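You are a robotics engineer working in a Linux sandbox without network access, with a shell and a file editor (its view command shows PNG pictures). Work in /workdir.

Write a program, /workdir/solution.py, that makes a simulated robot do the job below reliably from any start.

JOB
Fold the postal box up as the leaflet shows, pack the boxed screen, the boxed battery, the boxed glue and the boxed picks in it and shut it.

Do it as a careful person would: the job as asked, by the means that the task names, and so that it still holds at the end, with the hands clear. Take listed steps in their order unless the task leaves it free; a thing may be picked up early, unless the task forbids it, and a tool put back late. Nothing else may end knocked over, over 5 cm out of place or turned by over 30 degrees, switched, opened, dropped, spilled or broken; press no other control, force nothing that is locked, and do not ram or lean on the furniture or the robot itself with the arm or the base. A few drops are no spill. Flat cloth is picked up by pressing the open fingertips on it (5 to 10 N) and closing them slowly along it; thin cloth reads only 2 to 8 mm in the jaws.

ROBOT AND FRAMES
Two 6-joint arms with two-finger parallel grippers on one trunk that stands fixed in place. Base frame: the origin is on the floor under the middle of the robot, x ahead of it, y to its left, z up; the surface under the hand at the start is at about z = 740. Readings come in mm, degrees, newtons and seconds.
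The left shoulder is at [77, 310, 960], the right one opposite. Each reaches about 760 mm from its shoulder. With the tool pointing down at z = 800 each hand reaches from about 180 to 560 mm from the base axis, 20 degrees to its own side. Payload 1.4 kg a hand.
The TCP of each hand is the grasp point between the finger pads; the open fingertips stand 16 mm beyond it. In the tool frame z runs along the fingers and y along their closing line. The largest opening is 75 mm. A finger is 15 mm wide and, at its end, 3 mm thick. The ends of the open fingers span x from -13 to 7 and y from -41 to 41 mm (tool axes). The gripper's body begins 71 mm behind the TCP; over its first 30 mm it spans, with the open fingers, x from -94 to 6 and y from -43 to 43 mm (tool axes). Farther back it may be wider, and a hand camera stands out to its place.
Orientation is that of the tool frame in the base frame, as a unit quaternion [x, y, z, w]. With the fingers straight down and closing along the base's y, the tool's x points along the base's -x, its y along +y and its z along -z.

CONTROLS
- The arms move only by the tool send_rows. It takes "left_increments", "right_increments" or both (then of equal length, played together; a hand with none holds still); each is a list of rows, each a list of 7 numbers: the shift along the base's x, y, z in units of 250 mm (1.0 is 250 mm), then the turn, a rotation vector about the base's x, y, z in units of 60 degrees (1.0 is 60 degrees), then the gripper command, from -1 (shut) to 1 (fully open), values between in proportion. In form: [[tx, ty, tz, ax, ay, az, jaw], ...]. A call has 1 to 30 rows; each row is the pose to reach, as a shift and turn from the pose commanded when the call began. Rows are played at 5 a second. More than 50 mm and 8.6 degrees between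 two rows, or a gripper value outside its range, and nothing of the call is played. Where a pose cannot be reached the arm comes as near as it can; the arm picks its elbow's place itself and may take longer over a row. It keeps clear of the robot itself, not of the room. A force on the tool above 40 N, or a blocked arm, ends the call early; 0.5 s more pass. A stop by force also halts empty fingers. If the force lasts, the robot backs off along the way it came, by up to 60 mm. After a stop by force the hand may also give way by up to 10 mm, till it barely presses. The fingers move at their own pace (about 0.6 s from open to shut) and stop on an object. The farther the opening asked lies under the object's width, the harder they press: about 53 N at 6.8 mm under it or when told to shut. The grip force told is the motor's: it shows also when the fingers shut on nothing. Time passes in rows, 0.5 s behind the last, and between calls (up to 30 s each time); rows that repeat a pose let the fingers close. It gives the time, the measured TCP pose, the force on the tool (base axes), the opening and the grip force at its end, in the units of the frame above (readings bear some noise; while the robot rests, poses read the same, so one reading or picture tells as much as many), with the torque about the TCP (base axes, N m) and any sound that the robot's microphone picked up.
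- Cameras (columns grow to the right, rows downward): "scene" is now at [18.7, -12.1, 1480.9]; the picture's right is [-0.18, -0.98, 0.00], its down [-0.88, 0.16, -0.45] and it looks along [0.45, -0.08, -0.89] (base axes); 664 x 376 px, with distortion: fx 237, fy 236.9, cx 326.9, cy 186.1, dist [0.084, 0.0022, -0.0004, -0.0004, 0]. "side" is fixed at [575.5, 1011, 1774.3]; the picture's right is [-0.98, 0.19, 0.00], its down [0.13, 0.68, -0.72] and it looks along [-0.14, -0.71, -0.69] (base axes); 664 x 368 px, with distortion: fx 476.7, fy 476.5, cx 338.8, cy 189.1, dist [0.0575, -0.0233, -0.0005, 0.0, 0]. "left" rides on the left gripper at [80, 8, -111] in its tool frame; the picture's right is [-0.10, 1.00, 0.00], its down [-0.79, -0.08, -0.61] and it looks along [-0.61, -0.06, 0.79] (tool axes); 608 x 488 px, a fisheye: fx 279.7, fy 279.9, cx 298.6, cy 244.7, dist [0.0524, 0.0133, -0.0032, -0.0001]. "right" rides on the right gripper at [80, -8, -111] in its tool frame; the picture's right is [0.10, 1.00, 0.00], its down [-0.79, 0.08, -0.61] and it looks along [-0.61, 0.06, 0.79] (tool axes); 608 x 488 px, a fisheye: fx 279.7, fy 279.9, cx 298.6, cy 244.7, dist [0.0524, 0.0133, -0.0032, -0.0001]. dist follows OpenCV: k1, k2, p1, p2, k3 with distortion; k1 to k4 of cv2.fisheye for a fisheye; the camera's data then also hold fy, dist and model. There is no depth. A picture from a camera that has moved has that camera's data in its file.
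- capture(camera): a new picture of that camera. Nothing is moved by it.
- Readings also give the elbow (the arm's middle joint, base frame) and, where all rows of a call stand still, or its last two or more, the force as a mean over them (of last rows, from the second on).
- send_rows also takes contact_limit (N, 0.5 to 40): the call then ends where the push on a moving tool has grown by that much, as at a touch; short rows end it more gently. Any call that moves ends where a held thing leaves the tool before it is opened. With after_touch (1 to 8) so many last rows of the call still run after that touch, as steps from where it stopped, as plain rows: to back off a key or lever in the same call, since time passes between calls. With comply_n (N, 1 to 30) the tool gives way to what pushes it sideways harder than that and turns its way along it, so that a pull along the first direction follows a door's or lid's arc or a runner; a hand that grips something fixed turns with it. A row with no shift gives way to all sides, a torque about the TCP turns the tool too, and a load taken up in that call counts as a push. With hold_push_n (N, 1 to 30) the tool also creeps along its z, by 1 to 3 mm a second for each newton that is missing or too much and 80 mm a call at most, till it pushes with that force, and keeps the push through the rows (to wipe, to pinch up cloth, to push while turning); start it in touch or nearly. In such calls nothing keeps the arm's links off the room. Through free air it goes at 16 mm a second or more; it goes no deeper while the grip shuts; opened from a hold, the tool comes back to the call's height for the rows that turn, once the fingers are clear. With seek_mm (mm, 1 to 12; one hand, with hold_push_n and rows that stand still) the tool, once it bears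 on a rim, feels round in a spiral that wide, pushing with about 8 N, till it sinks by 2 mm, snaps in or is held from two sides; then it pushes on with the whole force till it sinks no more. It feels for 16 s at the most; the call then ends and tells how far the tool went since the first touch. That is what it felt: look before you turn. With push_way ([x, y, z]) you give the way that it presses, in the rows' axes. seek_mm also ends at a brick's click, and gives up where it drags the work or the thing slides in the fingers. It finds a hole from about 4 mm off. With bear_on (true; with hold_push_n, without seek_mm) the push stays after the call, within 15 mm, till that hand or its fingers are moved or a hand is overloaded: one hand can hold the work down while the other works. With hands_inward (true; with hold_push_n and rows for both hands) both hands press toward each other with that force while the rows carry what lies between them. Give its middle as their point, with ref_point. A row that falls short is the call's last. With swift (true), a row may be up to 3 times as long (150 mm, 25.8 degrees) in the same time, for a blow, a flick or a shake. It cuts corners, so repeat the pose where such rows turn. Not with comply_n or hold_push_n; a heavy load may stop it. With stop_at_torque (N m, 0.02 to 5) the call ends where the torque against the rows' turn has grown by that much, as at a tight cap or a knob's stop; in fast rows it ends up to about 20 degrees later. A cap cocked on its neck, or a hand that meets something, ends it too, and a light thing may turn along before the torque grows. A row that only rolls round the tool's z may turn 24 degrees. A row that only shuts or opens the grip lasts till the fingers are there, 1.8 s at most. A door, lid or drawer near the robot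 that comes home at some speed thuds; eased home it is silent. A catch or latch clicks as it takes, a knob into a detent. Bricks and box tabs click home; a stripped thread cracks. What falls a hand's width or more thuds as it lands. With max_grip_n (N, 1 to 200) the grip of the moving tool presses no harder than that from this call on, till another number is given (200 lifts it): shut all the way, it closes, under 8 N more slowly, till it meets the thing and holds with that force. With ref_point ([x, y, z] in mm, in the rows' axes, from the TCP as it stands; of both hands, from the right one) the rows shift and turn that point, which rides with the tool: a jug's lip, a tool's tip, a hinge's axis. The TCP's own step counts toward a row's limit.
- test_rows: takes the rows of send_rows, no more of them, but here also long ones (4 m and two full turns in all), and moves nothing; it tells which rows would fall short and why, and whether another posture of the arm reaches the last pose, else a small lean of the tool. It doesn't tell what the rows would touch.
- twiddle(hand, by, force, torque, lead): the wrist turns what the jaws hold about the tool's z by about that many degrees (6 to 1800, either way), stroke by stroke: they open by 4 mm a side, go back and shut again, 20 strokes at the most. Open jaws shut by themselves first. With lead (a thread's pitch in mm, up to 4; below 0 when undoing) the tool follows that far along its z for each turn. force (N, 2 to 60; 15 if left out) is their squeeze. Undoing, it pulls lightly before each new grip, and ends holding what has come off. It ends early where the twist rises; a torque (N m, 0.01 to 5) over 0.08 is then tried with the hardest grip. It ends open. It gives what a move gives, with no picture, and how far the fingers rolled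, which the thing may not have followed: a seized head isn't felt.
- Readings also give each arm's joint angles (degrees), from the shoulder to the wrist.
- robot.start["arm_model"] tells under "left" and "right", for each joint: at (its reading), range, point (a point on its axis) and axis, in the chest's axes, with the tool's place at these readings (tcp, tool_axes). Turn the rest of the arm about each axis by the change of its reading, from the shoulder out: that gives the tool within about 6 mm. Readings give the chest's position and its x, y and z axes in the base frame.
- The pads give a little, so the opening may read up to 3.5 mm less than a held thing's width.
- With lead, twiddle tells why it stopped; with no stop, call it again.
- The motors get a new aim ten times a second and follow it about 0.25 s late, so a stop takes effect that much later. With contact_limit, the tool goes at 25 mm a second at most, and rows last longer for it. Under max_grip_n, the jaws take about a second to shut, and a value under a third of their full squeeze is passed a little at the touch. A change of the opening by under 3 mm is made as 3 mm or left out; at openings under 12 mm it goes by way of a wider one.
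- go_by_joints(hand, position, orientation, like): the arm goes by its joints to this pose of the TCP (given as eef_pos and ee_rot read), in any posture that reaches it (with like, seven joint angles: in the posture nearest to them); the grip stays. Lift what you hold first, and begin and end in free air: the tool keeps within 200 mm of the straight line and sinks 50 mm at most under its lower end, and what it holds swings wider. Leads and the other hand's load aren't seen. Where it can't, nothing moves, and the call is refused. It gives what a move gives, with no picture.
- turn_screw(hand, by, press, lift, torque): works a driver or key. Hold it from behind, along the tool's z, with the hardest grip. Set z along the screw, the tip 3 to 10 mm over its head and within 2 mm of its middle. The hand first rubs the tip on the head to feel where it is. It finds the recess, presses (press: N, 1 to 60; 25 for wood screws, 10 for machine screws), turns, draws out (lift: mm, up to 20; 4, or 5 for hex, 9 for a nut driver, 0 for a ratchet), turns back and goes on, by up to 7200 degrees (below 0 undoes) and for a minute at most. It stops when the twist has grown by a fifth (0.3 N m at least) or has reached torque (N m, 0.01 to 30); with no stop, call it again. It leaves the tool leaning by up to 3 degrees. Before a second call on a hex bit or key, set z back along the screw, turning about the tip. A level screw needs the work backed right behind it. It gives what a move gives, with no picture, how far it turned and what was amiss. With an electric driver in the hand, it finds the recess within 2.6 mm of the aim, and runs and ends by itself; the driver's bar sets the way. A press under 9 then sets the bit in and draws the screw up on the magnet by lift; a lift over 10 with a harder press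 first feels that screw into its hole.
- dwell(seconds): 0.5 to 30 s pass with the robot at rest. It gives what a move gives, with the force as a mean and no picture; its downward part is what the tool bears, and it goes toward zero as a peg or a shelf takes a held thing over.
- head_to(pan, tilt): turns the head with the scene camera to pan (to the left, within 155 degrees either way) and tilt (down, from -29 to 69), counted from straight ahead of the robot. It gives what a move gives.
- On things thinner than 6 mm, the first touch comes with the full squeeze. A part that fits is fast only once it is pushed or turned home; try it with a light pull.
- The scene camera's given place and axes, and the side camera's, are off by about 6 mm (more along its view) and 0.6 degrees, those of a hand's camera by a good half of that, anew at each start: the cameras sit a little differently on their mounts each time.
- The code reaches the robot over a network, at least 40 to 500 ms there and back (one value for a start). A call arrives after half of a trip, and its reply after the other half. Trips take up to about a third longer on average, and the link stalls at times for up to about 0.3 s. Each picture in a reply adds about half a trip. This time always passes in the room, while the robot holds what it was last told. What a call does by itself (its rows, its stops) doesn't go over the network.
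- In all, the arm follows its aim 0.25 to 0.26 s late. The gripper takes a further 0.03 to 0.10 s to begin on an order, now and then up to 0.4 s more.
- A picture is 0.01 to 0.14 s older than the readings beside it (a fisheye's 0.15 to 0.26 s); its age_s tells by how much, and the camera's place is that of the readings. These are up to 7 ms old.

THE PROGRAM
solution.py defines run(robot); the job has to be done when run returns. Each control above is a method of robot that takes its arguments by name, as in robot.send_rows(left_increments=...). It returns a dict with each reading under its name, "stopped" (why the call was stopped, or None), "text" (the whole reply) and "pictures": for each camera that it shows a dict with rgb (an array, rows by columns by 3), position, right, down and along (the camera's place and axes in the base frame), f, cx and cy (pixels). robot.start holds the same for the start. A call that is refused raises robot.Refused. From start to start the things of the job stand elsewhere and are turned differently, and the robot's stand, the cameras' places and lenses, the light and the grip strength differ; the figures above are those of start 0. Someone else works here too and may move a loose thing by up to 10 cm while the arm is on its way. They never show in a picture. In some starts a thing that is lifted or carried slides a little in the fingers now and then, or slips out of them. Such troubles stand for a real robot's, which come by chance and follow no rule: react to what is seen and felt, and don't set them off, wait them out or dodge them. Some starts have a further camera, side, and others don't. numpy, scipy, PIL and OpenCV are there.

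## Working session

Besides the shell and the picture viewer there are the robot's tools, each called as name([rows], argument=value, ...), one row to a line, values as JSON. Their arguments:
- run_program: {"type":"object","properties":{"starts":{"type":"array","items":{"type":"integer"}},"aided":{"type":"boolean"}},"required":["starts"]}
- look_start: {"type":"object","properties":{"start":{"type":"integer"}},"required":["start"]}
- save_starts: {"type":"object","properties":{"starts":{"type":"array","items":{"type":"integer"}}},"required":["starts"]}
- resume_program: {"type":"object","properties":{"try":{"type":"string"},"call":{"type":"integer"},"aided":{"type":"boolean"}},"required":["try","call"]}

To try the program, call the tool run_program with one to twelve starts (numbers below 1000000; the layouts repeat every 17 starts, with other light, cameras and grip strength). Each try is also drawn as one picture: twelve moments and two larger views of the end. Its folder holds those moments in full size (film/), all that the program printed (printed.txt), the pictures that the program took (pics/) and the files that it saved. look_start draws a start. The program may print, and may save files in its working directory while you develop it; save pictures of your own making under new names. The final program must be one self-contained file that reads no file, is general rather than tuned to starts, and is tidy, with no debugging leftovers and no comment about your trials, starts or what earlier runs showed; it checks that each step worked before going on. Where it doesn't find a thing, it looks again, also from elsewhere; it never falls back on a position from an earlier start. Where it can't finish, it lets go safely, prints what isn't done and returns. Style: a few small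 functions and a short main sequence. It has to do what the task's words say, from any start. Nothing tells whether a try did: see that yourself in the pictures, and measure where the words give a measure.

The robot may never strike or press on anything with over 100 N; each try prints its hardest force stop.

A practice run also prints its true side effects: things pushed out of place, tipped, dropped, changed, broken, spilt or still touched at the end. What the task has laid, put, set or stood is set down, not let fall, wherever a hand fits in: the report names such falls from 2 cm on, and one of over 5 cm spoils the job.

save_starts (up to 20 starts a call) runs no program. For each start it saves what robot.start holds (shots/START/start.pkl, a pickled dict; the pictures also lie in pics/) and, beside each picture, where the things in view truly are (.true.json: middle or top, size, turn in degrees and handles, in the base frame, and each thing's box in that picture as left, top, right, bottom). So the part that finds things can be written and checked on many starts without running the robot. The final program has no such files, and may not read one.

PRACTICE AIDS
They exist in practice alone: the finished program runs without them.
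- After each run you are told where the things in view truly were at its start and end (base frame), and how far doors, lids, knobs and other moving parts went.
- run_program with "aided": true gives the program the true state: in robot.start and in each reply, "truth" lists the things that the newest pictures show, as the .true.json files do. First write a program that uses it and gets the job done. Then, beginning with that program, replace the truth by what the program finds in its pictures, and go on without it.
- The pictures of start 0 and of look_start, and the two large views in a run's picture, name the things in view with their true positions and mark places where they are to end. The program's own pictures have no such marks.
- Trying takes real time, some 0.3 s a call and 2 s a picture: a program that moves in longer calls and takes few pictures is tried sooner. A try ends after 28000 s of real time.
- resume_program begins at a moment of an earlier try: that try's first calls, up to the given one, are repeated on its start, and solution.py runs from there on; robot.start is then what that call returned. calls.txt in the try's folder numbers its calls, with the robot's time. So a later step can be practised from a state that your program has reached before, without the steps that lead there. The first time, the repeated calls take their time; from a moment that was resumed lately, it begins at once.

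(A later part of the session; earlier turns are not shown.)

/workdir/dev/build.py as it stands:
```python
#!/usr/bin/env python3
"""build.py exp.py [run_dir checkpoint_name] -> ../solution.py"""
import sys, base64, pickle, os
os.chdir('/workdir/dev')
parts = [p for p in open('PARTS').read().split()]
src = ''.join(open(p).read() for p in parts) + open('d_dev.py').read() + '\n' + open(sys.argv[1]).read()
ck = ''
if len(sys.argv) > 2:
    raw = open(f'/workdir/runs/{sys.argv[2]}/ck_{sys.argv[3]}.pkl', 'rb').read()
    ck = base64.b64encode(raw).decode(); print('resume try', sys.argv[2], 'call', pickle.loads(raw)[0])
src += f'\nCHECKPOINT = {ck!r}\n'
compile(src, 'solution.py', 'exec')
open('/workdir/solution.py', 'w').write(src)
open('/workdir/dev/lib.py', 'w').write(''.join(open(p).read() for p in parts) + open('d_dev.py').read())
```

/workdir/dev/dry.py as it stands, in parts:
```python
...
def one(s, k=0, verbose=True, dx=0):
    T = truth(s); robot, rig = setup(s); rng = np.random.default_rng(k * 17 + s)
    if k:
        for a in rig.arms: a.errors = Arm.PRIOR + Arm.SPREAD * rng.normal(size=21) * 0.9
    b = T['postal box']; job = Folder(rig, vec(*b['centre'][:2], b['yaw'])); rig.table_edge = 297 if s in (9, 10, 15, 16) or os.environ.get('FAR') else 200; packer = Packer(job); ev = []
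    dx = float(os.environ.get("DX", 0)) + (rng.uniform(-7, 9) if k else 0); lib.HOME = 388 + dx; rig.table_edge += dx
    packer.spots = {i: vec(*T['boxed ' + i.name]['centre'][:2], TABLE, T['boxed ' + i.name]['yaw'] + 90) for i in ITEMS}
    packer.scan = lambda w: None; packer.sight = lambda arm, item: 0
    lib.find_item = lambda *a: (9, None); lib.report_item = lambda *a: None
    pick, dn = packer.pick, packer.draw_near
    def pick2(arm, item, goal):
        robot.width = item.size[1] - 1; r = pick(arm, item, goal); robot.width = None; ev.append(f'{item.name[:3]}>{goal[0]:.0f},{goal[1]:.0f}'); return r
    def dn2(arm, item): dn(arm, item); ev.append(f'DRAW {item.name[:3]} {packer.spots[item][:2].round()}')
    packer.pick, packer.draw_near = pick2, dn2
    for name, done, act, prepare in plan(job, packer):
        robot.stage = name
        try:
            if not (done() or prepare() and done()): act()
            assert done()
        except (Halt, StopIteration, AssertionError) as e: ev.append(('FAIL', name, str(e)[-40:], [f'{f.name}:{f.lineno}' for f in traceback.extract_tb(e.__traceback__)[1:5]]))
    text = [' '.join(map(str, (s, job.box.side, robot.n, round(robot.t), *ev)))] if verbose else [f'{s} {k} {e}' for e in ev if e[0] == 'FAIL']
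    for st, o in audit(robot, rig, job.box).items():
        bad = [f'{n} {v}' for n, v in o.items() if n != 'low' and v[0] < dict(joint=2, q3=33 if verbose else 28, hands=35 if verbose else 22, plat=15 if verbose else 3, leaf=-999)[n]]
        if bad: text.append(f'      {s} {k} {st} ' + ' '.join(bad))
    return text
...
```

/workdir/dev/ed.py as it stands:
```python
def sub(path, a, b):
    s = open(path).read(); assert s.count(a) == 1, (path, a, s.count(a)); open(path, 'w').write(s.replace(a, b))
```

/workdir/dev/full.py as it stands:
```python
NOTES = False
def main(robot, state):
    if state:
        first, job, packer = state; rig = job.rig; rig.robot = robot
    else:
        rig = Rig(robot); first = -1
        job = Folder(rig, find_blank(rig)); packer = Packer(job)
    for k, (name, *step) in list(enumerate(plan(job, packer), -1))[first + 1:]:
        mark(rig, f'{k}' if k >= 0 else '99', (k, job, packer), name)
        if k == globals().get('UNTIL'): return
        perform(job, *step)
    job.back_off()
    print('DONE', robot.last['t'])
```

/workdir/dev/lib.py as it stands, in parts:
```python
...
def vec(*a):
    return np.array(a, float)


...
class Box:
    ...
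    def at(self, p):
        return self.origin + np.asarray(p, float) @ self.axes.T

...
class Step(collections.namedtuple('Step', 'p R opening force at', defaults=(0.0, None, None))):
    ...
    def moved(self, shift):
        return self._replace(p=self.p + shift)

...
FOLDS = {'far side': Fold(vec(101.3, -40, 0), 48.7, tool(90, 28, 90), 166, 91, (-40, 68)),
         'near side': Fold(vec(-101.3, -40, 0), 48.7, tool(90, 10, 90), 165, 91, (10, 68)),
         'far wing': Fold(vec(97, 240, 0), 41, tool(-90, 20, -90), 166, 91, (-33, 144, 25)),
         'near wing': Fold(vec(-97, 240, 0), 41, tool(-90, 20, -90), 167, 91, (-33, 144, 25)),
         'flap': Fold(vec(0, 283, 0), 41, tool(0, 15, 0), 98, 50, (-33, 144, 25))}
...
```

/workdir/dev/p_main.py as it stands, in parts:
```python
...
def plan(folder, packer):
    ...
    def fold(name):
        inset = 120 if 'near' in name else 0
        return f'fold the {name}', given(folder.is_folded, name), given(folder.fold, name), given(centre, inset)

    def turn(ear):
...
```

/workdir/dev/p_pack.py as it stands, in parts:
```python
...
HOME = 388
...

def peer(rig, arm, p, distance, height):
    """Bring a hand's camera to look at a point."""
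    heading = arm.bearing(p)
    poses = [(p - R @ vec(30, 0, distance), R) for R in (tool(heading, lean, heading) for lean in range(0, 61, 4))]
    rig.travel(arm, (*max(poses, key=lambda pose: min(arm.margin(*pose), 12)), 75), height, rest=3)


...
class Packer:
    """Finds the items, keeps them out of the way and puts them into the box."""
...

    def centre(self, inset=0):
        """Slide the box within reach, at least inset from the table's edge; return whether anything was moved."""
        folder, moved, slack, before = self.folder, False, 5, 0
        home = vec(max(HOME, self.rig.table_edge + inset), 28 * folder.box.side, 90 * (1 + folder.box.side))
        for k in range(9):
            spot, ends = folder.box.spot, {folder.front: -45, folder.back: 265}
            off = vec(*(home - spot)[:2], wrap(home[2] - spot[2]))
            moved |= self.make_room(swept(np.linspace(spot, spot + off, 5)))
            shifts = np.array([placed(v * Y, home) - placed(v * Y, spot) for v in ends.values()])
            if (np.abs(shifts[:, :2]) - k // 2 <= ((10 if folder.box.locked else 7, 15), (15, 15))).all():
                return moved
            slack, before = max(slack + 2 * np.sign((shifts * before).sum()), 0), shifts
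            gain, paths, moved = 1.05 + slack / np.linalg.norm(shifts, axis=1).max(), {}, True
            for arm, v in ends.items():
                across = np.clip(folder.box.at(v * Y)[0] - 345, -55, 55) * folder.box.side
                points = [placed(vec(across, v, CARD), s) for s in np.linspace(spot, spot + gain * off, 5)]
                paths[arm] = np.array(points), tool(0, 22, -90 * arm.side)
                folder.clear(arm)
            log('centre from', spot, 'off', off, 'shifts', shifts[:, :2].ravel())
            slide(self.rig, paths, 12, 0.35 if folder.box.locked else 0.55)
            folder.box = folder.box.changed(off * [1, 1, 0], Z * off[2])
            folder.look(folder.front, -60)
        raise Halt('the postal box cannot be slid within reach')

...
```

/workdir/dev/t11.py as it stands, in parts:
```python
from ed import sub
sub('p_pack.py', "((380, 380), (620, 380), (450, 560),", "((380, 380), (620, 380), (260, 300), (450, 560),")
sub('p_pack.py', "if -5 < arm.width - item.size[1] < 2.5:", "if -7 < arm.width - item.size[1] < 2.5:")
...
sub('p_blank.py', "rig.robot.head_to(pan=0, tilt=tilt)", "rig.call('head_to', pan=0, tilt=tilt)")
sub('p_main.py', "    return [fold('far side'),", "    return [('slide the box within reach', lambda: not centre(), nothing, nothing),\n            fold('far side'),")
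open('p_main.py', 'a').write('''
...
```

```bash
cd /workdir/dev && mkdir -p old/c15 && cp p_*.py d_dev.py old/c15/ && cat > /tmp/e.py <<'EOF'
from ed import sub
sub('p_pack.py', '''def peer(''', '''def clear_of_edge(edge, reach):
    """The box's distance at which a panel toward the robot ends well on the table or well beyond its edge.

    In between, the finger that is to catch the panel's edge would catch the table's.
    """
    inside = edge + reach + 28
    return max(HOME, inside) if inside <= 420 else np.clip(HOME, edge + 120, edge + reach - 18)


def peer(''')
sub('p_pack.py', '''    def centre(self, inset=0):
        """Slide the box within reach, at least inset from the table's edge; return whether anything was moved."""
''', '''    def centre(self, distance=HOME):
        """Slide the box square before the robot, where the hands reach all of it; return whether anything was moved."""
''')
sub('p_pack.py', "vec(max(HOME, self.rig.table_edge + inset), 28", "vec(distance, 28")
sub('p_main.py', """        inset = 120 if 'near' in name else 0
        return f'fold the {name}', given(folder.is_folded, name), given(folder.fold, name), given(centre, inset)
""", """        reach = FOLDS[name].length - FOLDS[name].at[0]
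        distance = clear_of_edge(folder.rig.table_edge, reach) if 'near' in name else HOME
        return f'fold the {name}', given(folder.is_folded, name), given(folder.fold, name), given(centre, distance)
""")
sub('dry.py', "297 if s in (9, 10, 15, 16) or os.environ.get('FAR') else 200;", "297 if s in (9, 10, 15, 16) else (230, 236, 242, 244, 247, 254, 256, 270)[(s + k) % 8] if os.environ.get('FAR') else 200;")
sub('dry.py', "rig.table_edge += dx", "rig.table_edge += dx; lib.Packer.centre.__defaults__ = (lib.HOME,)")
EOF
./py /tmp/e.py; python3 build.py full.py; FAR=1 python3 dry.py 0 1 2 | cut -c1-170; cd ../runs; for d in 08[24]_*; do s=${d#*start}; echo "$((s%17)) $(grep '^edge' $d/log.txt)"; done | sort -n | awk '{printf "%s:%s ", $1, $3}'
```

```text
0 1 344 1069 scr>406,-10 bat>434,55 glu>320,31 pic>362,58
1 1 392 1186 pic>331,-435 scr>366,360 scr>406,-10 DRAW bat [548. 351.] bat>434,55 glu>320,31 pic>362,58
2 1 384 1159 pic>331,-435 glu>350,-510 scr>406,-10 bat>434,55 glu>320,31 pic>362,58
3 1 385 1158 pic>331,-435 bat>341,360 scr>406,-10 bat>434,55 glu>320,31 pic>362,58
4 -1 385 1168 glu>350,-345 pic>331,-420 scr>406,10 bat>434,-55 glu>320,-31 pic>362,-58
5 1 362 1110 pic>331,-435 scr>406,-10 DRAW bat [539. 402.] bat>434,55 glu>320,31 pic>362,58
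6 -1 361 1107 scr>366,450 scr>406,10 DRAW bat [539. 402.] bat>434,-55 glu>320,-31 pic>362,-58
7 -1 339 1052 scr>366,450 glu>350,-345 scr>406,10 bat>434,-55 glu>320,-31 pic>362,-58
8 1 368 1123 scr>366,360 glu>350,-435 scr>406,-10 DRAW bat [549. 274.] bat>434,55 glu>320,31 pic>362,58
9 -1 398 1205 glu>362,-345 pic>343,-420 DRAW scr [526. 451.] scr>406,10 DRAW bat [547. 351.] bat>434,-55 glu>320,-31 pic>362,-58
10 1 401 1208 glu>362,-435 scr>378,360 pic>343,-510 scr>406,-10 DRAW bat [544. 377.] bat>434,55 glu>320,31 pic>362,58
11 -1 394 1184 scr>366,450 pic>331,-495 bat>491,450 scr>406,10 bat>434,-55 glu>320,-31 pic>362,-58
12 -1 394 1189 pic>331,-360 scr>366,450 bat>491,450 scr>406,10 bat>434,-55 glu>320,-31 pic>362,-58
13 -1 363 1112 scr>366,450 bat>491,450 scr>406,10 bat>434,-55 glu>320,-31 pic>362,-58
14 -1 356 1096 scr>366,450 scr>406,10 bat>434,-55 glu>320,-31 pic>362,-58
15 -1 376 1148 pic>343,-495 scr>406,10 bat>434,-55 glu>320,-31 pic>362,-58
16 -1 392 1186 glu>362,-345 scr>378,450 scr>406,10 DRAW bat [534. 427.] bat>434,-55 glu>320,-31 pic>362,-58
      6 1 pack the boxed battery joint (1, 'call:256')
      11 1 turn the back ears in hands (18, 'call:256')
      11 1 fold the near wing hands (20, 'call:256')
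      11 1 fold the flap hands (17, 'call:256')
      1 2 turn the back ears in hands (18, 'call:256')
0:190.0 1:190.0 2:187.0 3:184.0 3:184.0 4:196.0 4:200.0 5:244.0 5:247.0 6:230.0 6:230.0 7:192.0 7:193.0 8:182.0 8:183.0 9:291.0 9:297.0 9:297.0 10:290.0 10:291.0 11:236.0 11:237.0 15:292.0 16:293.0 
```

```bash
cd /workdir/dev && ls && python3 build.py full.py && wc -l /workdir/solution.py && cat full.py && cat p_main.py
```

```text
PARTS
build.py
d_dev.py
dry.py
e30.py
e31.py
e32.py
e33.py
e34.py
e35.py
e36.py
e37.py
e38.py
e39.py
e40.py
e41.py
e42.py
e43.py
e44.py
ed.py
ends.py
final.py
fit0.py
full.py
gap.py
hd.py
hist.py
k1.py
lg
lib.py
mont.py
mv.py
off.py
old
p_arm.py
p_blank.py
p_box.py
p_item.py
p_job.py
p_kin.py
p_main.py
p_pack.py
p_see.py
pin.py
pl.py
py
sl.py
sm
t1.py
t10.py
t11.py
t12.py
t13.py
t14.py
t15.py
t16.py
t2.py
t3.py
t4.py
t5.py
t6.py
t7.py
t8.py
t9.py
tr.py
tuck_ok.py
vw.py
1881 /workdir/solution.py
NOTES = False
def main(robot, state):
    if state:
        first, job, packer = state; rig = job.rig; rig.robot = robot
    else:
        rig = Rig(robot); first = -1
        job = Folder(rig, find_blank(rig)); packer = Packer(job)
    for k, (name, *step) in list(enumerate(plan(job, packer), -1))[first + 1:]:
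        mark(rig, f'{k}' if k >= 0 else '99', (k, job, packer), name)
        if k == globals().get('UNTIL'): return
        perform(job, *step)
    job.back_off()
    print('DONE', robot.last['t'])


# ---------------------------------------------------------------- the job

def plan(folder, packer):
    """The steps in their order: what each is, how to tell that it is done, how to try it, and what to do before."""
    given, centre = functools.partial, packer.centre

    def nothing():
        return False

    def fold(name):
        reach = FOLDS[name].length - FOLDS[name].at[0]
        distance = clear_of_edge(folder.rig.table_edge, reach) if 'near' in name else HOME
        return f'fold the {name}', given(folder.is_folded, name), given(folder.fold, name), given(centre, distance)

    def turn(ear):
        return f'turn the {ear}s in', given(folder.ears_are_in, ear), given(folder.turn_ears, ear), centre

    def pack(item):
        return f'pack the boxed {item.name}', given(packer.is_packed, item), given(packer.pack, item), nothing

    return [('slide the box within reach', lambda: not centre(), nothing, nothing),
            fold('far side'), fold('near side'), turn('front ear'), turn('back ear'),
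            ('raise the front wall', folder.front_is_up, folder.raise_front, centre),
            ('lock the front wall', folder.front_is_locked, folder.lock_front, centre),
            ('raise the back wall', folder.back_is_up, folder.raise_back, centre),
            ('lay the lid back', lambda: folder.lid_slope() < 18, folder.lay_back, nothing),
            fold('far wing'), fold('near wing'), fold('flap'),
            ('lift the lid', folder.back_is_up, folder.raise_back, centre),
            *map(pack, ITEMS),
            ('shut the lid', packer.is_shut, folder.shut, nothing)]


def perform(folder, done, attempt, prepare, tries=6):
    """Try a step until it is seen to be done."""
    trouble = 'it does not come out right'
    for folder.tries in range(tries + 1):
        try:
            if done() or prepare() and done():
                return
            if folder.tries < tries:
                attempt()
        except Halt as halt:
            trouble = halt
            log('HALT', halt, [f'{f.name}:{f.lineno}' for f in traceback.extract_tb(halt.__traceback__)[1:5]])
            folder.back_off()
            folder.find()
    raise Halt(trouble)


def run(robot):
    rig = Rig(robot)
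    try:
        folder = Folder(rig, find_blank(rig))
    except Halt as trouble:
        print(f'Stopped: {trouble}. Not done: folding, packing and shutting the box.')
        return
    steps = plan(folder, Packer(folder))
    try:
        while steps:
            perform(folder, *steps[0][1:])
            del steps[0]
    except Exception as trouble:
        print(f'Stopped: {trouble}. Not done:', '; '.join(name for name, *_ in steps))
    folder.back_off()
```

```bash
cd /workdir/dev && cat p_job.py
```

```text
# ---------------------------------------------------------------- two hands at the box

class Step(collections.namedtuple('Step', 'p R opening force at', defaults=(0.0, None, None))):
    """A hand's place and turn in the box's frame, its opening, and the force that it presses with at a point."""

    def moved(self, shift):
        return self._replace(p=self.p + shift)

    def pressed(self, force):
        return self._replace(force=force)


def low_corner(R):
    """From the middle of the fingertips to their lowest corner."""
    return R[:, 0] * np.interp(R[2, 0], (-0.1, 0.1), (6, -5))


class Hands:
    """The two arms at the box: one works on the side of its front wall, the other on the side of its lid."""

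    def __init__(self, rig, spot):
        self.rig, self.box = rig, Box(spot)
        self.front, self.back = rig.arms[::self.box.side]
        self.front.end, self.back.end = -1, 1

    def way(self, arm, steps):
        """Steps in the box's frame as poses to ask for, with the give under each step's force made up for."""
        way = []
        for s in steps:
            p, R = self.box.pose(s.p, s.R)
            if s.force is not None:
                p, R = arm.pressing(p, R, self.box.axes @ s.force, None if s.at is None else self.box.at(s.at))
            way.append((p, R, s.opening))
        return way

    def go(self, arm, *steps, **options):
        self.rig.follow({arm: self.way(arm, steps)}, **options)

    def together(self, *pairs, **options):
        """Both hands through pairs of steps, the front hand's first."""
        ways = {arm: self.way(arm, steps) for arm, steps in zip((self.front, self.back), zip(*pairs))}
        self.rig.follow(ways, **options)

    def tip(self, arm):
        return self.box.local(arm.pose[0])

    def travel(self, arm, to, height=110, **options):
        self.rig.travel(arm, self.way(arm, [to])[0], height, **options)

    @property
    def headroom(self):
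        return max(110, self.box.on('flap', (0, 324, 0))[2] + 30)

    def other(self, arm):
        return self.back if arm is self.front else self.front

    def clear(self, arm):
        """Take a hand out of the other's way."""
        height, (_, v, z) = self.headroom if arm is self.back else 110, self.tip(arm)
        if v * arm.end < 270 or z < height:
            self.travel(arm, Step(vec(0, 280 * arm.end, max(height + 8, 150)), tool(0, 10)), height, exact=False)
        self.rig.anchor(arm)

    def park(self, arm):
        self.rig.travel(arm, parked(arm), self.headroom)
        self.rig.anchor(arm)

    def back_off(self):
        """Let go of whatever the hands hold and draw them back along their fingers."""
        for arm in self.rig.arms:
            with contextlib.suppress(Halt):
                p, R = arm.pose
                self.rig.move({arm: [(p, R, min(arm.width + 15, 75))] * 4 + [(p - 45 * R[:, 2], R)]}, step=10)
        for arm in self.rig.arms:
            with contextlib.suppress(Halt):
                self.rig.anchor(arm)
                self.park(arm)

    def hold(self, arm, u, v, lean=35, force=25, z=CARD):
        """Press the box onto the table, leaning away from the other hand; return the step without the force."""
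        held = Step(vec(u, v, z), tool(0, lean, -90 * arm.end))
        self.clear(self.other(arm))
        self.travel(arm, held.moved(20 * Z))
        self.go(arm, held, held.pressed(force * (0.2 * Y * (z > CARD) - Z)), step=8, rest=1)
        return held

    @contextlib.contextmanager
    def holding(self, arm, *where):
        held = self.hold(arm, *where)
        yield
        self.clear(self.other(arm))
        self.go(arm, held, held.moved(20 * Z), step=8)

    def adopt(self, box):
        shift = (box.origin - self.box.origin) * [1, 1, 0]
        self.box = self.box.changed(shift, Z * (box.turn - self.box.turn), box.angles)

    def see(self, arm, *choices, least=0.5):
        """Take the box's place and shape from a hand's picture; return whether the box was made out."""
        view = self.rig.look(arm)
        box, share = perceive(view, self.box, choices)
        report(self, view, box, share, choices)
        if share > least:
            self.adopt(box)
        return share > least

    def find(self):
        """Look for the box with the head."""
        for arm in self.rig.arms:
            self.park(arm)
        view = self.rig.look()
        sprung = shapes({'back': [42], 'lid': (5, 25, 50)}) if self.box.angles['back'] > 20 else []
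        found = [search(view, self.box.changed(angles=angles), range(-40, 41, 4)) for angles in [{}, *sprung]]
        box, share = register(view, max(found, key=lambda f: f[0])[1], (), (5, 3, 2))
        report(self, view, box, share, ())
        if share > 0.4:
            self.adopt(box)

    def hover(self, arm, v, across=False):
        """Bring a hand's camera over the box, looking across the table or away from the robot."""
        p, heading = (vec(0, v - 20 * arm.end, 175), -90 * arm.end) if across else (vec(-15, v, 175), 0)
        self.clear(self.other(arm))
        self.travel(arm, Step(p, tool(heading)), exact=False, rest=2)

    def look(self, arm, v, *choices, across=False):
        """Look at the box from above v, and for it elsewhere if it is not there; return its creases' angles."""
        for shift in (0, 0, 25):
            self.hover(arm, v + shift * arm.end, across)
            if self.see(arm, *choices):
                return self.box.angles
            self.find()
        raise Halt('the postal box cannot be made out')


# ---------------------------------------------------------------- folding

SIDES = {'far ': 1, 'near ': -1}
LOCKED = dict(front=89.5, top=94, inner=85)
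WALLS = {side + part: 90 for side in SIDES for part in ('side', 'front ear')} | LOCKED
# a point of the crease, the panel's length, the hand's turn, the angle to bend to, the one kept, the spot to hold
Fold = collections.namedtuple('Fold', 'at length R bend rest held')
FOLDS = {'far side': Fold(vec(101.3, -40, 0), 48.7, tool(90, 28, 90), 166, 91, (-40, 68)),
         'near side': Fold(vec(-101.3, -40, 0), 48.7, tool(90, 10, 90), 165, 91, (10, 68)),
         'far wing': Fold(vec(97, 240, 0), 41, tool(-90, 20, -90), 166, 91, (-33, 144, 25)),
         'near wing': Fold(vec(-97, 240, 0), 41, tool(-90, 20, -90), 167, 91, (-33, 144, 25)),
         'flap': Fold(vec(0, 283, 0), 41, tool(0, 15, 0), 98, 50, (-33, 144, 25))}


def way_at(slope):
    """The way along a panel that has risen from the lid's flat place by an angle."""
    return vec(0, cos(slope), sin(slope))


def astride(upper, lower, on_upper=(0, 0), on_lower=(0, 0), u=-20):
    """A step with the two fingertips at given v and z, and with the forces that they press with."""
    upper, lower, forces = vec(u, *upper), vec(u, *lower), vec((0, *on_upper), (0, *on_lower))
    span, loads = upper - lower, np.linalg.norm(forces, axis=1) + 0.01
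    R = tool(0, angle(span[2], abs(span[1])), 90 * np.sign(span[1]))
    return Step(lower + span / 2, R, np.linalg.norm(span), forces.sum(0), lower + span * loads[0] / loads.sum())


def at_rear(lean, press=0.0, push=0.0, off=0.0):
    """A step with one fingertip pressing on the lid and the other pushing on the back wall."""
    lower = vec(84 + off, 35)
    return astride(lower + 75 * vec(-cos(lean), sin(lean)), lower, (0, -press), (-push, 0))


class Folder(Hands):
    """The folds of the leaflet, and how to tell from a picture that each is made."""

    def __init__(self, rig, spot):
        super().__init__(rig, spot)
        self.overbend, self.tries = dict.fromkeys(FOLDS, 0.0), 0

    def pinch_up(self, arm, pivot, out, reach, R, rolls=(19, 33)):
        """Raise a flat panel: one finger stands at pivot, the other grips the panel's edge, and the hand rolls."""
        def step(roll, span, opening, force=None):
            T, pressed = rot(np.cross(out, Z) * roll), pivot + out * span * 0.35 * (roll < 0)
            return Step(pivot + T @ (out * span / 2 - low_corner(R)), T @ R, opening, force, pressed)

        span, flat = reach + 5, -3
        landed = step(flat, span, span)
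        self.travel(arm, landed.moved(35 * Z))
        for roll in rolls:
            self.go(arm, landed, step(flat, span, span, -22 * Z), step=8)
            note(self, arm, f'landed')
            self.go(arm, step(flat, span, 0, -22 * Z), rest=5, max_grip_n=13)
            note(self, arm, f'closed')
            width = arm.width
            pivot = pivot + out * ((self.tip(arm) - step(flat, width, 0).p) @ out)
            self.go(arm, *[step(a, width, width - 8, -24 * Z - 5.5 * out) for a in (0, roll / 2, roll)], step=8)
            note(self, arm, f'roll {roll} w {width:.1f}')
            span, flat = width + 6, -1
            self.go(arm, *[step(a, span, span, -12 * Z) for a in (roll, roll, roll / 2, 0)], step=8)
            landed = step(flat, span, span)
        self.go(arm, landed, landed.moved(35 * Z), step=8)

    def push_over(self, arm, name, at, length, R, last):
        """Fold a panel past upright with the inner face of one open finger; at is a point of its crease."""
        out, first, is_wall = PANELS[name][1], self.box.angles[name], 'side' in name
        R = rot(np.cross(out, Z) * -8) @ R

        def step(a, pushing=True, off=0):
            along, up = out * cos(a) + Z * sin(a), Z * cos(a) - out * sin(a)
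            p = at + (Z - up) * CARD / 2 + out * off + (along * (length - 11) if a > 90 else along * length - Z * 11)
            p[2] = max(p[2], 1.5)
            force = up * np.interp(a, (60, 100), (4.2, 5.3)) - along * np.interp(a, (45, 70), (5, 0))
            force *= (a - first) / (last - first) if first > 60 else 1
            firm = np.interp(a, (135, 144, 160) if is_wall else (165, 172, 185), (0, 8, 18))
            force = force - firm * (Z + out * np.interp(a, (144, 172), (0.75, 0.3)))
            middle = p - low_corner(R) - R[:, 1] * np.sign(R[:, 1] @ out) * 37.5
            return Step(middle, R, 75, force if pushing else None, p)

        self.travel(arm, step(first, False, 10), 70)
        over = map(step, np.r_[np.arange(first, last, 4), last])
        self.go(arm, step(first, False), *over, step=8, rest=7 if is_wall else 2)
        note(self, arm, 'pushed')
        back = [step(a, False) for a in np.linspace(last, last / 2 - 10, 6)]
        self.go(arm, *back, back[-1].moved(50 * Z), step=12)

    def is_folded(self, name):
        """Whether a side wall, a wing or the flap has been folded far enough."""
        arm, v, choices = self.back, 240, shapes({name: range(0, 101, 2)})
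        if 'side' in name:
            arm, v, ears = self.front, -60, tuple(ear for ear in PANELS if PANELS[ear][0] == name)
            choices = shapes({name: range(0, 41, 2), ears: [0]})
            choices += shapes({name: range(60, 101, 2), ears: range(-48, 1, 8)})
        return self.look(arm, v, choices, across=name != 'flap')[name] > FOLDS[name].rest - 4.5 - self.tries

    def fold(self, name):
        """Lift a panel's edge off the table and bend it over so far that it springs back to its place."""
        fold, out = FOLDS[name], PANELS[name][1]
        arm = self.front if 'side' in name else self.back
        if self.box.angles[name] < 35:
            self.pinch_up(arm, fold.at - 12.5 * out + CARD * Z, out, fold.length + 12.5, fold.R)
            self.box.angles[name] = 14
            self.is_folded(name)
        else:
            self.overbend[name] += min(fold.rest - self.box.angles[name], 8)
        with self.holding(self.other(arm), *fold.held):
            self.push_over(arm, name, fold.at, fold.length, fold.R, min(fold.bend + self.overbend[name], 172))
        self.box.angles.update({ear: -40 for ear in PANELS if PANELS[ear][0] == name}, **{name: fold.rest})

    def turn_ear(self, arm, side, ear):
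        """Take an ear by its faces from above and turn it in, well past its place; return whether it was held."""
        name, wall, s = side + ear, side + 'side', SIDES[side]

        def step(a, opening, turned=None, upright=89):
            bent = self.box.changed(angles={name: a, wall: upright})
            p = bent.on(name, (s * 131, arm.end * (PANELS[name][2] + 46), CARD / 2))
            return Step(p, tool(arm.end * s * ((a if turned is None else turned) - 90)), opening)

        def around(turned):
            outer = step(first - 12 - (turned - first) / 3, 60, turned, self.box.angles[wall])
            return outer.moved(-30 * vec(s * cos(turned), arm.end * sin(turned), 0))

        def reached(to):
            return arm.margin(*self.box.pose(to.p, to.R)) > 2

        first = max(self.box.angles[name], -42)
        turned = next((a for a in np.arange(max(first, -15), 90) if reached(around(a))), 0)
        start = next((a for a in np.arange(turned, 90) if reached(step(a - 5, 0, a))), 0)
        self.travel(arm, around(turned), 80)
        self.go(arm, step(start - 5, 14, start), step=6)
        self.go(arm, step(start - 5, 0, start), rest=2, max_grip_n=15)
        note(self, arm, 'gripped')
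        held = arm.width > 0.8
        for part in ((start, 90), (90, 163)):
            self.go(arm, *[step(a, 0) for a in np.linspace(*part, 8)], step=10, rest=2)
            note(self, arm, f'turned {part[1]}')
        back = step(88, 24)
        self.go(arm, *[step(a, 0) for a in np.linspace(163, 95, 6)], back, back, back.moved(50 * Z))
        return held

    def ears_are_in(self, ear):
        arm, angles = self.front if 'front' in ear else self.back, range(-52, 111 if self.tries else -30, 2)
        self.look(arm, 60 * arm.end, *(shapes({side + ear: angles}) for side in SIDES), across=True)
        return not self.ears_out(ear)

    def ears_out(self, ear):
        least = (82 if 'front' in ear else 85) - 2.5 * self.tries
        return [side for side in SIDES if self.box.angles[side + ear] < least]

    def turn_ears(self, ear):
        arm = self.front if 'front' in ear else self.back
        with self.holding(self.other(arm), -15, -70 * arm.end):
            for side in self.ears_out(ear):
                self.box.angles[side + ear] = 85 if self.turn_ear(arm, side, ear) else -40

    def scoop(self, arm, panel, edge, crease, bends, last, u=-20):
        """Slide one open finger under a raised edge and lift it until the wall at the floor stands at an angle."""
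        inward, (opening, run_up) = -arm.end * Y, (75, 48) if panel == 'lid' else (60, 26)

        def step(a, gap=0.0, bends=bends):
            bent, slope = self.box.changed(angles={crease: a, **bends}), a + sum(bends.values())
            p = bent.on(panel, (u, edge - 12 * arm.end, -np.interp(slope, (10, 40), (6, 0)) - gap))
            lever = p - vec(u, 81.3 * arm.end, 0)
            force = 270 * np.cross(lever, X) * -arm.end / (lever @ lever)
            force -= unit(lever) * np.interp(slope, (30, 60), (1.5, 0))
            R = tool(0, np.interp(a, (8, 25), (60, 50)), -90 * arm.end)
            middle = vec(p[0], p[1], max(p[2], 2)) + R[:, 1] * np.sign(R[2, 1]) * opening / 2
            return Step(middle, R, opening, None if gap else force)

        first = self.box.angles[crease]
        under = step(first, 14, {name: self.box.angles[name] for name in bends})
        start = under.moved(-run_up * inward)
        self.travel(arm, start.moved(15 * Z), 130)
        self.go(arm, start, under.pressed(1.5 * inward - Z), step=5, rest=1)
        note(self, arm, 'under')
        for part in ((first - 5, 25), (25, 50), (50, last)):
            self.go(arm, *map(step, np.linspace(*part, 8)), step=10, rest=2)
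            note(self, arm, f'lifted {part[1]}')
        back = [step(a, 3) for a in np.linspace(last, 35, 6)]
        self.go(arm, *back, back[-1].moved(-50 * inward), step=15)

    def front_is_up(self):
        choices = shapes({'front': [0, *range(30, 71, 2)], ('top', 'inner'): range(0, 17, 4)})
        return self.look(self.front, -60, choices)['front'] > 29

    def raise_front(self):
        self.pinch_up(self.front, vec(0, -121, CARD), -Y, 61.5, tool(0, 20, 0), (30, 36))
        self.box.angles.update(top=4, inner=6)
        self.look(self.front, -60, shapes({('top', 'inner'): range(0, 17)}))
        with self.holding(self.back, -25, 28):
            self.scoop(self.front, 'inner', -182.5, 'front', dict(top=14, inner=6), 88)
        self.box.angles.update(front=49, top=6, inner=6)

    def roll_front(self, arm, u):
        """Stand the front wall up and fold its top and the inner wall over with one finger while the other backs it."""
        def step(front, over, under, force=None):
            top, reach = np.interp(over, (15, 60, 100, 130), (5, 35, 68, 84)), np.interp(over, (130, 150), (15, 24))
            bent = self.box.changed(angles=dict(front=front, top=top, inner=over - top))
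            p, lean = bent.on('inner', (u, -136 - reach, -under)), np.interp(over, (100, 130, 165), (45, 30, 0))
            opening = 45 if over < 70 else (p[1] + 82.8) / cos(lean) + np.interp(over, (70, 130, 150), (14, 3, 0))
            R = tool(0, lean, 90)
            return Step(p - R[:, 1] * opening / 2, R, opening, force)

        def rising(a):
            return step(a, 16, np.interp(a, (45, 70), (6, 2)), 4 * way_at(74 - a))

        def rolling(a):
            inward = np.interp(a, (25, 50, 80, 130, 150), (7, 5, 1, 2, 3))
            down = np.interp(a, (25, 60, 100, 130, 150), (5, 10, 14, 12, 5))
            return step(90, a, np.interp(a, (40, 90), (2, 0)), vec(0, inward, -down))

        angles = self.box.angles
        first = min(angles['front'] + (angles['top'] + angles['inner']) / 2 - 6, 50)
        start = step(first, 5, 14)
        self.travel(arm, start.moved(-40 * Y), 70)
        self.go(arm, start, *map(rising, np.linspace(first, 90, 8)), step=10, rest=2)
        note(self, arm, 'raised')
        for part in ((25, 35, 45, 55, 60, 70, 80), (90, 100, 110, 120), (125, 130, 135, 140, 150)):
            self.go(arm, *map(rolling, part), step=6, rest=2, max_grip_n=20)
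            note(self, arm, f'down {part[-1]}')
            if part[0] > 80 and self.tip(arm)[2] > 38:
                raise Halt('the inner wall does not go down')

    def click_tabs(self, arm, u):
        """Squeeze the doubled front wall and work it down till both tabs click, then press on its top."""
        def step(v, z, opening=0.0, force=None):
            return Step(vec(u, v, z), tool(0), opening, force)

        self.go(arm, step(-68.5, 10, 29, vec(0, 3, -4)), step=4)
        clicks = self.rig.clicks
        for grip, push in ((30, 14), (42, 20), (50, 26)):
            self.go(arm, step(-76, 12, 0, vec(0, 3, 3)), step=3, rest=6, max_grip_n=grip)
            note(self, arm, f'squeezed {grip}')
            self.go(arm, *[step(-77, 10, 0, vec(0, pull, -push)) for pull in (3, -6, 10, 0)], step=4, max_grip_n=push)
            note(self, arm, 'pushed')
            if self.rig.clicks >= clicks + 2:
                break
        self.go(arm, step(-77, 12), step(-77, 12, 30), step(-77, 12, 30), step(-77, 70, 30), step=10)
        note(self, arm, 'opened')
        ridge = step(-75.5, 51)
        self.go(arm, ridge.moved(15 * Z), rest=4, max_grip_n=40)
        self.go(arm, ridge, ridge.pressed(-25 * Z), step=5, rest=2)
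        note(self, arm, 'ridge')
        self.go(arm, ridge, ridge.moved(15 * Z), step=5)

    def front_is_locked(self):
        choices = shapes({'front': range(27, 91, 3), ('top', 'inner'): range(0, 71, 7)}) + [LOCKED]
        angles = self.look(self.front, -60, choices)
        if angles['front'] > 82 and angles['top'] + angles['inner'] > 165:
            self.box.locked = WALLS
            angles.update(WALLS)
        return bool(self.box.locked)

    def lock_front(self):
        with self.holding(self.back, -25, 28):
            self.roll_front(self.front, -15)
            self.click_tabs(self.front, -15)
        self.box.angles.update(WALLS)

    def lid_slope(self):
        self.look(self.front, 0, shapes({'back': range(0, 57, 4), 'lid': range(0, 61, 5)}))
        return self.box.lid_slope

    def back_is_up(self):
        return self.lid_slope() > 30 and self.box.angles['back'] > 24

    def push_back_wall(self):
        """Slide the shut fingers in under the raised lid, which rides up on them, and stand the back wall up."""
        R, crease = tool(0, 50, -90), vec(-20, 81.3, CARD / 2)
        way = [Step(vec(-20, 290, 30), R), Step(vec(-20, 135, 12), R, 0, 2 * way_at(130))]
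        way += [Step(crease + 40 * way_at(a) - 3 * way_at(a + 90), R, 0, 5 * way_at(a + 90)) for a in range(20, 91, 10)]
        self.travel(self.back, way[0], self.headroom + 10)
        self.go(self.back, *way, step=12, rest=2)
        note(self, self.back, 'wall up')
        return way

    def raise_back(self):
        """Raise the back wall by the lid; by the wall itself where the lid's own crease has given way instead."""
        arm, raised = self.back, self.box.lid_slope > 30
        if not raised and self.look(arm, 240, shapes({'flap': range(0, 61, 2)}))['flap'] < 15:
            self.pinch_up(arm, vec(0, 274, CARD), Y, 50, tool(0, 20, 0))
            self.box.angles['flap'] = 16
            self.look(arm, 240, shapes({'flap': range(0, 41, 2)}))
        with self.holding(self.front, -25, 10, 30, 20):
            flap = self.box.angles['flap']
            if raised:
                self.go(arm, *[step.pressed(None) for step in self.push_back_wall()[::-1]], step=15)
            elif flap < 35:
                self.scoop(arm, 'flap', 324, 'back', dict(lid=14, flap=max(flap, 10)), 91)
            else:
                self.scoop(arm, 'lid', 283, 'back', dict(lid=17), 91)
            self.box.angles.update(back=38, lid=max(self.box.angles['lid'], 5), flap=max(flap, 20))

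    def lay_back(self):
        """Press the raised lid back onto the table, where its wings and flap can be folded."""
        def step(share, gap=0.0, force=0.0):
            bent = self.box.changed(angles={name: share * self.box.angles[name] for name in ('back', 'lid')})
            return Step(bent.on('lid', (-20, 180, CARD + gap)), tool(0, 10), 0, -force * bent.folding('lid')[0][:, 2])

        with self.holding(self.front, -25, 10, 30, 15):
            self.travel(self.back, step(1, 25), 210)
            down = [step(share, 0, 2.5) for share in np.linspace(1, 0, 8)]
            self.go(self.back, *down, step(0, 0, 12), step=10, rest=3)
            self.go(self.back, step(0), step(0.25), step(0.5, 20), step=10)
            self.box.angles.update(back=4, lid=2)

    def lower_lid(self):
        """Push the lid over till it is a third open, and stay on it with the other finger behind the back wall."""
        held = self.hold(self.front, -15, -66, 50, 22, 48)
        self.push_back_wall()
        over = [astride((v, z), (v + span, z - span), push) for v, z, span, push in
                ((104, 70, 2, (-2, 0)), (110, 160, 2, (-1.5, 0)), (76, 160, 18, (-2.5, -1)), (50, 145, 42, (-2.5, -2)),
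                 (39, 122, 53, (-3, -2.5)), (41, 97, 53, (-3, -3)))]
        if self.box.angles['lid'] > 30:
            over = [at_rear(45, 1, 3, off) for off in (65, 15, 0)]
        self.go(self.back, *over, at_rear(45, 4.5, 2), at_rear(45, 4.5), step=8, rest=2)
        note(self, self.back, 'lid over')
        away = [held.moved(vec(0, -15, 12)), Step(vec(-20, -135, 80), held.R), Step(vec(-20, -135, 150), held.R, 50)]
        self.go(self.front, held, *away, step=12, rest=2)
        box = ajar(self.rig.look(self.front), self.box)
        if not box:
            raise Halt('the lid has not come over')
        self.box = box
        log(f'[{self.rig.robot.n}] ajar', self.box.origin, self.box.angles['lid'], self.box.angles['flap'], true_box(self.rig.robot.truth), {k: v for k, v in true_angles(self.box, self.rig.robot.truth).items() if k in ('lid', 'flap') or 'wing' in k})
        if box.angles['lid'] < 46:
            raise Halt('the lid does not come down')

    def tuck_flap(self):
        """One finger bends the flap in and draws it down behind the inner wall; the other keeps it at its distance."""
        v, z = self.box.on('flap', (0, 311, 0))[1:]
        at_flap = astride((v, z), (v - 22, z - 60))
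        self.go(self.front, at_flap.moved(vec(0, -45, 25)), at_flap.moved(15 * Z), at_flap, step=10, rest=2)
        self.together((astride((-72, 108), (-92, 50), (1.5, -1.5)), at_rear(44, 1.5, 1.5)),
                      (astride((-66, 97), (-88, 40), (2.5, -1)), at_rear(42, 1.5, 2.5)),
                      (astride((-59.5, 92), (-82.8, 36), (3.5, -1), (3, 0)), at_rear(38, 1.5, 6)),
                      (astride((-60.5, 81), (-82.8, 33), (3.5, -1), (3, -1)), at_rear(33, 1.5, 6)),
                      (astride((-62.5, 68), (-82.8, 30), (3.5, -1), (3, -1)), at_rear(28, 2, 6)),
                      (astride((-65.5, 54), (-82.8, 28), (3.5, -2), (3, -1)), at_rear(22, 3, 6)), step=7, rest=2)
        note(self, self.front, 'tucked')
        if self.tip(self.front)[2] > 44:
            raise Halt('the flap has missed its way in')
        free, top = astride((-85, 58), (-100, 32)), at_rear(12, off=5)
        self.together((free, at_rear(16, 6)), step=4, rest=2)
        self.go(self.back, at_rear(10, 12, off=5), step=4, rest=4)
        self.together((free.moved(-20 * Y), top), (free.moved(vec(0, -50, 70)), top.moved(70 * Z)), step=10)

    def press_lid(self):
        above = Step(vec(-15, -40, 95), tool(0))
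        self.travel(self.front, above)
        self.rig.move({self.front: self.way(self.front, [above.moved(-55 * Z)])}, step=6, contact_limit=14)
        self.go(self.front, above)
        self.rig.anchor(self.front)

    def shut(self):
        if self.box.lid_slope > 160:
            self.press_lid()
        else:
            self.lower_lid()
            self.tuck_flap()
        self.box.angles.update(back=88, lid=94, flap=85)
```

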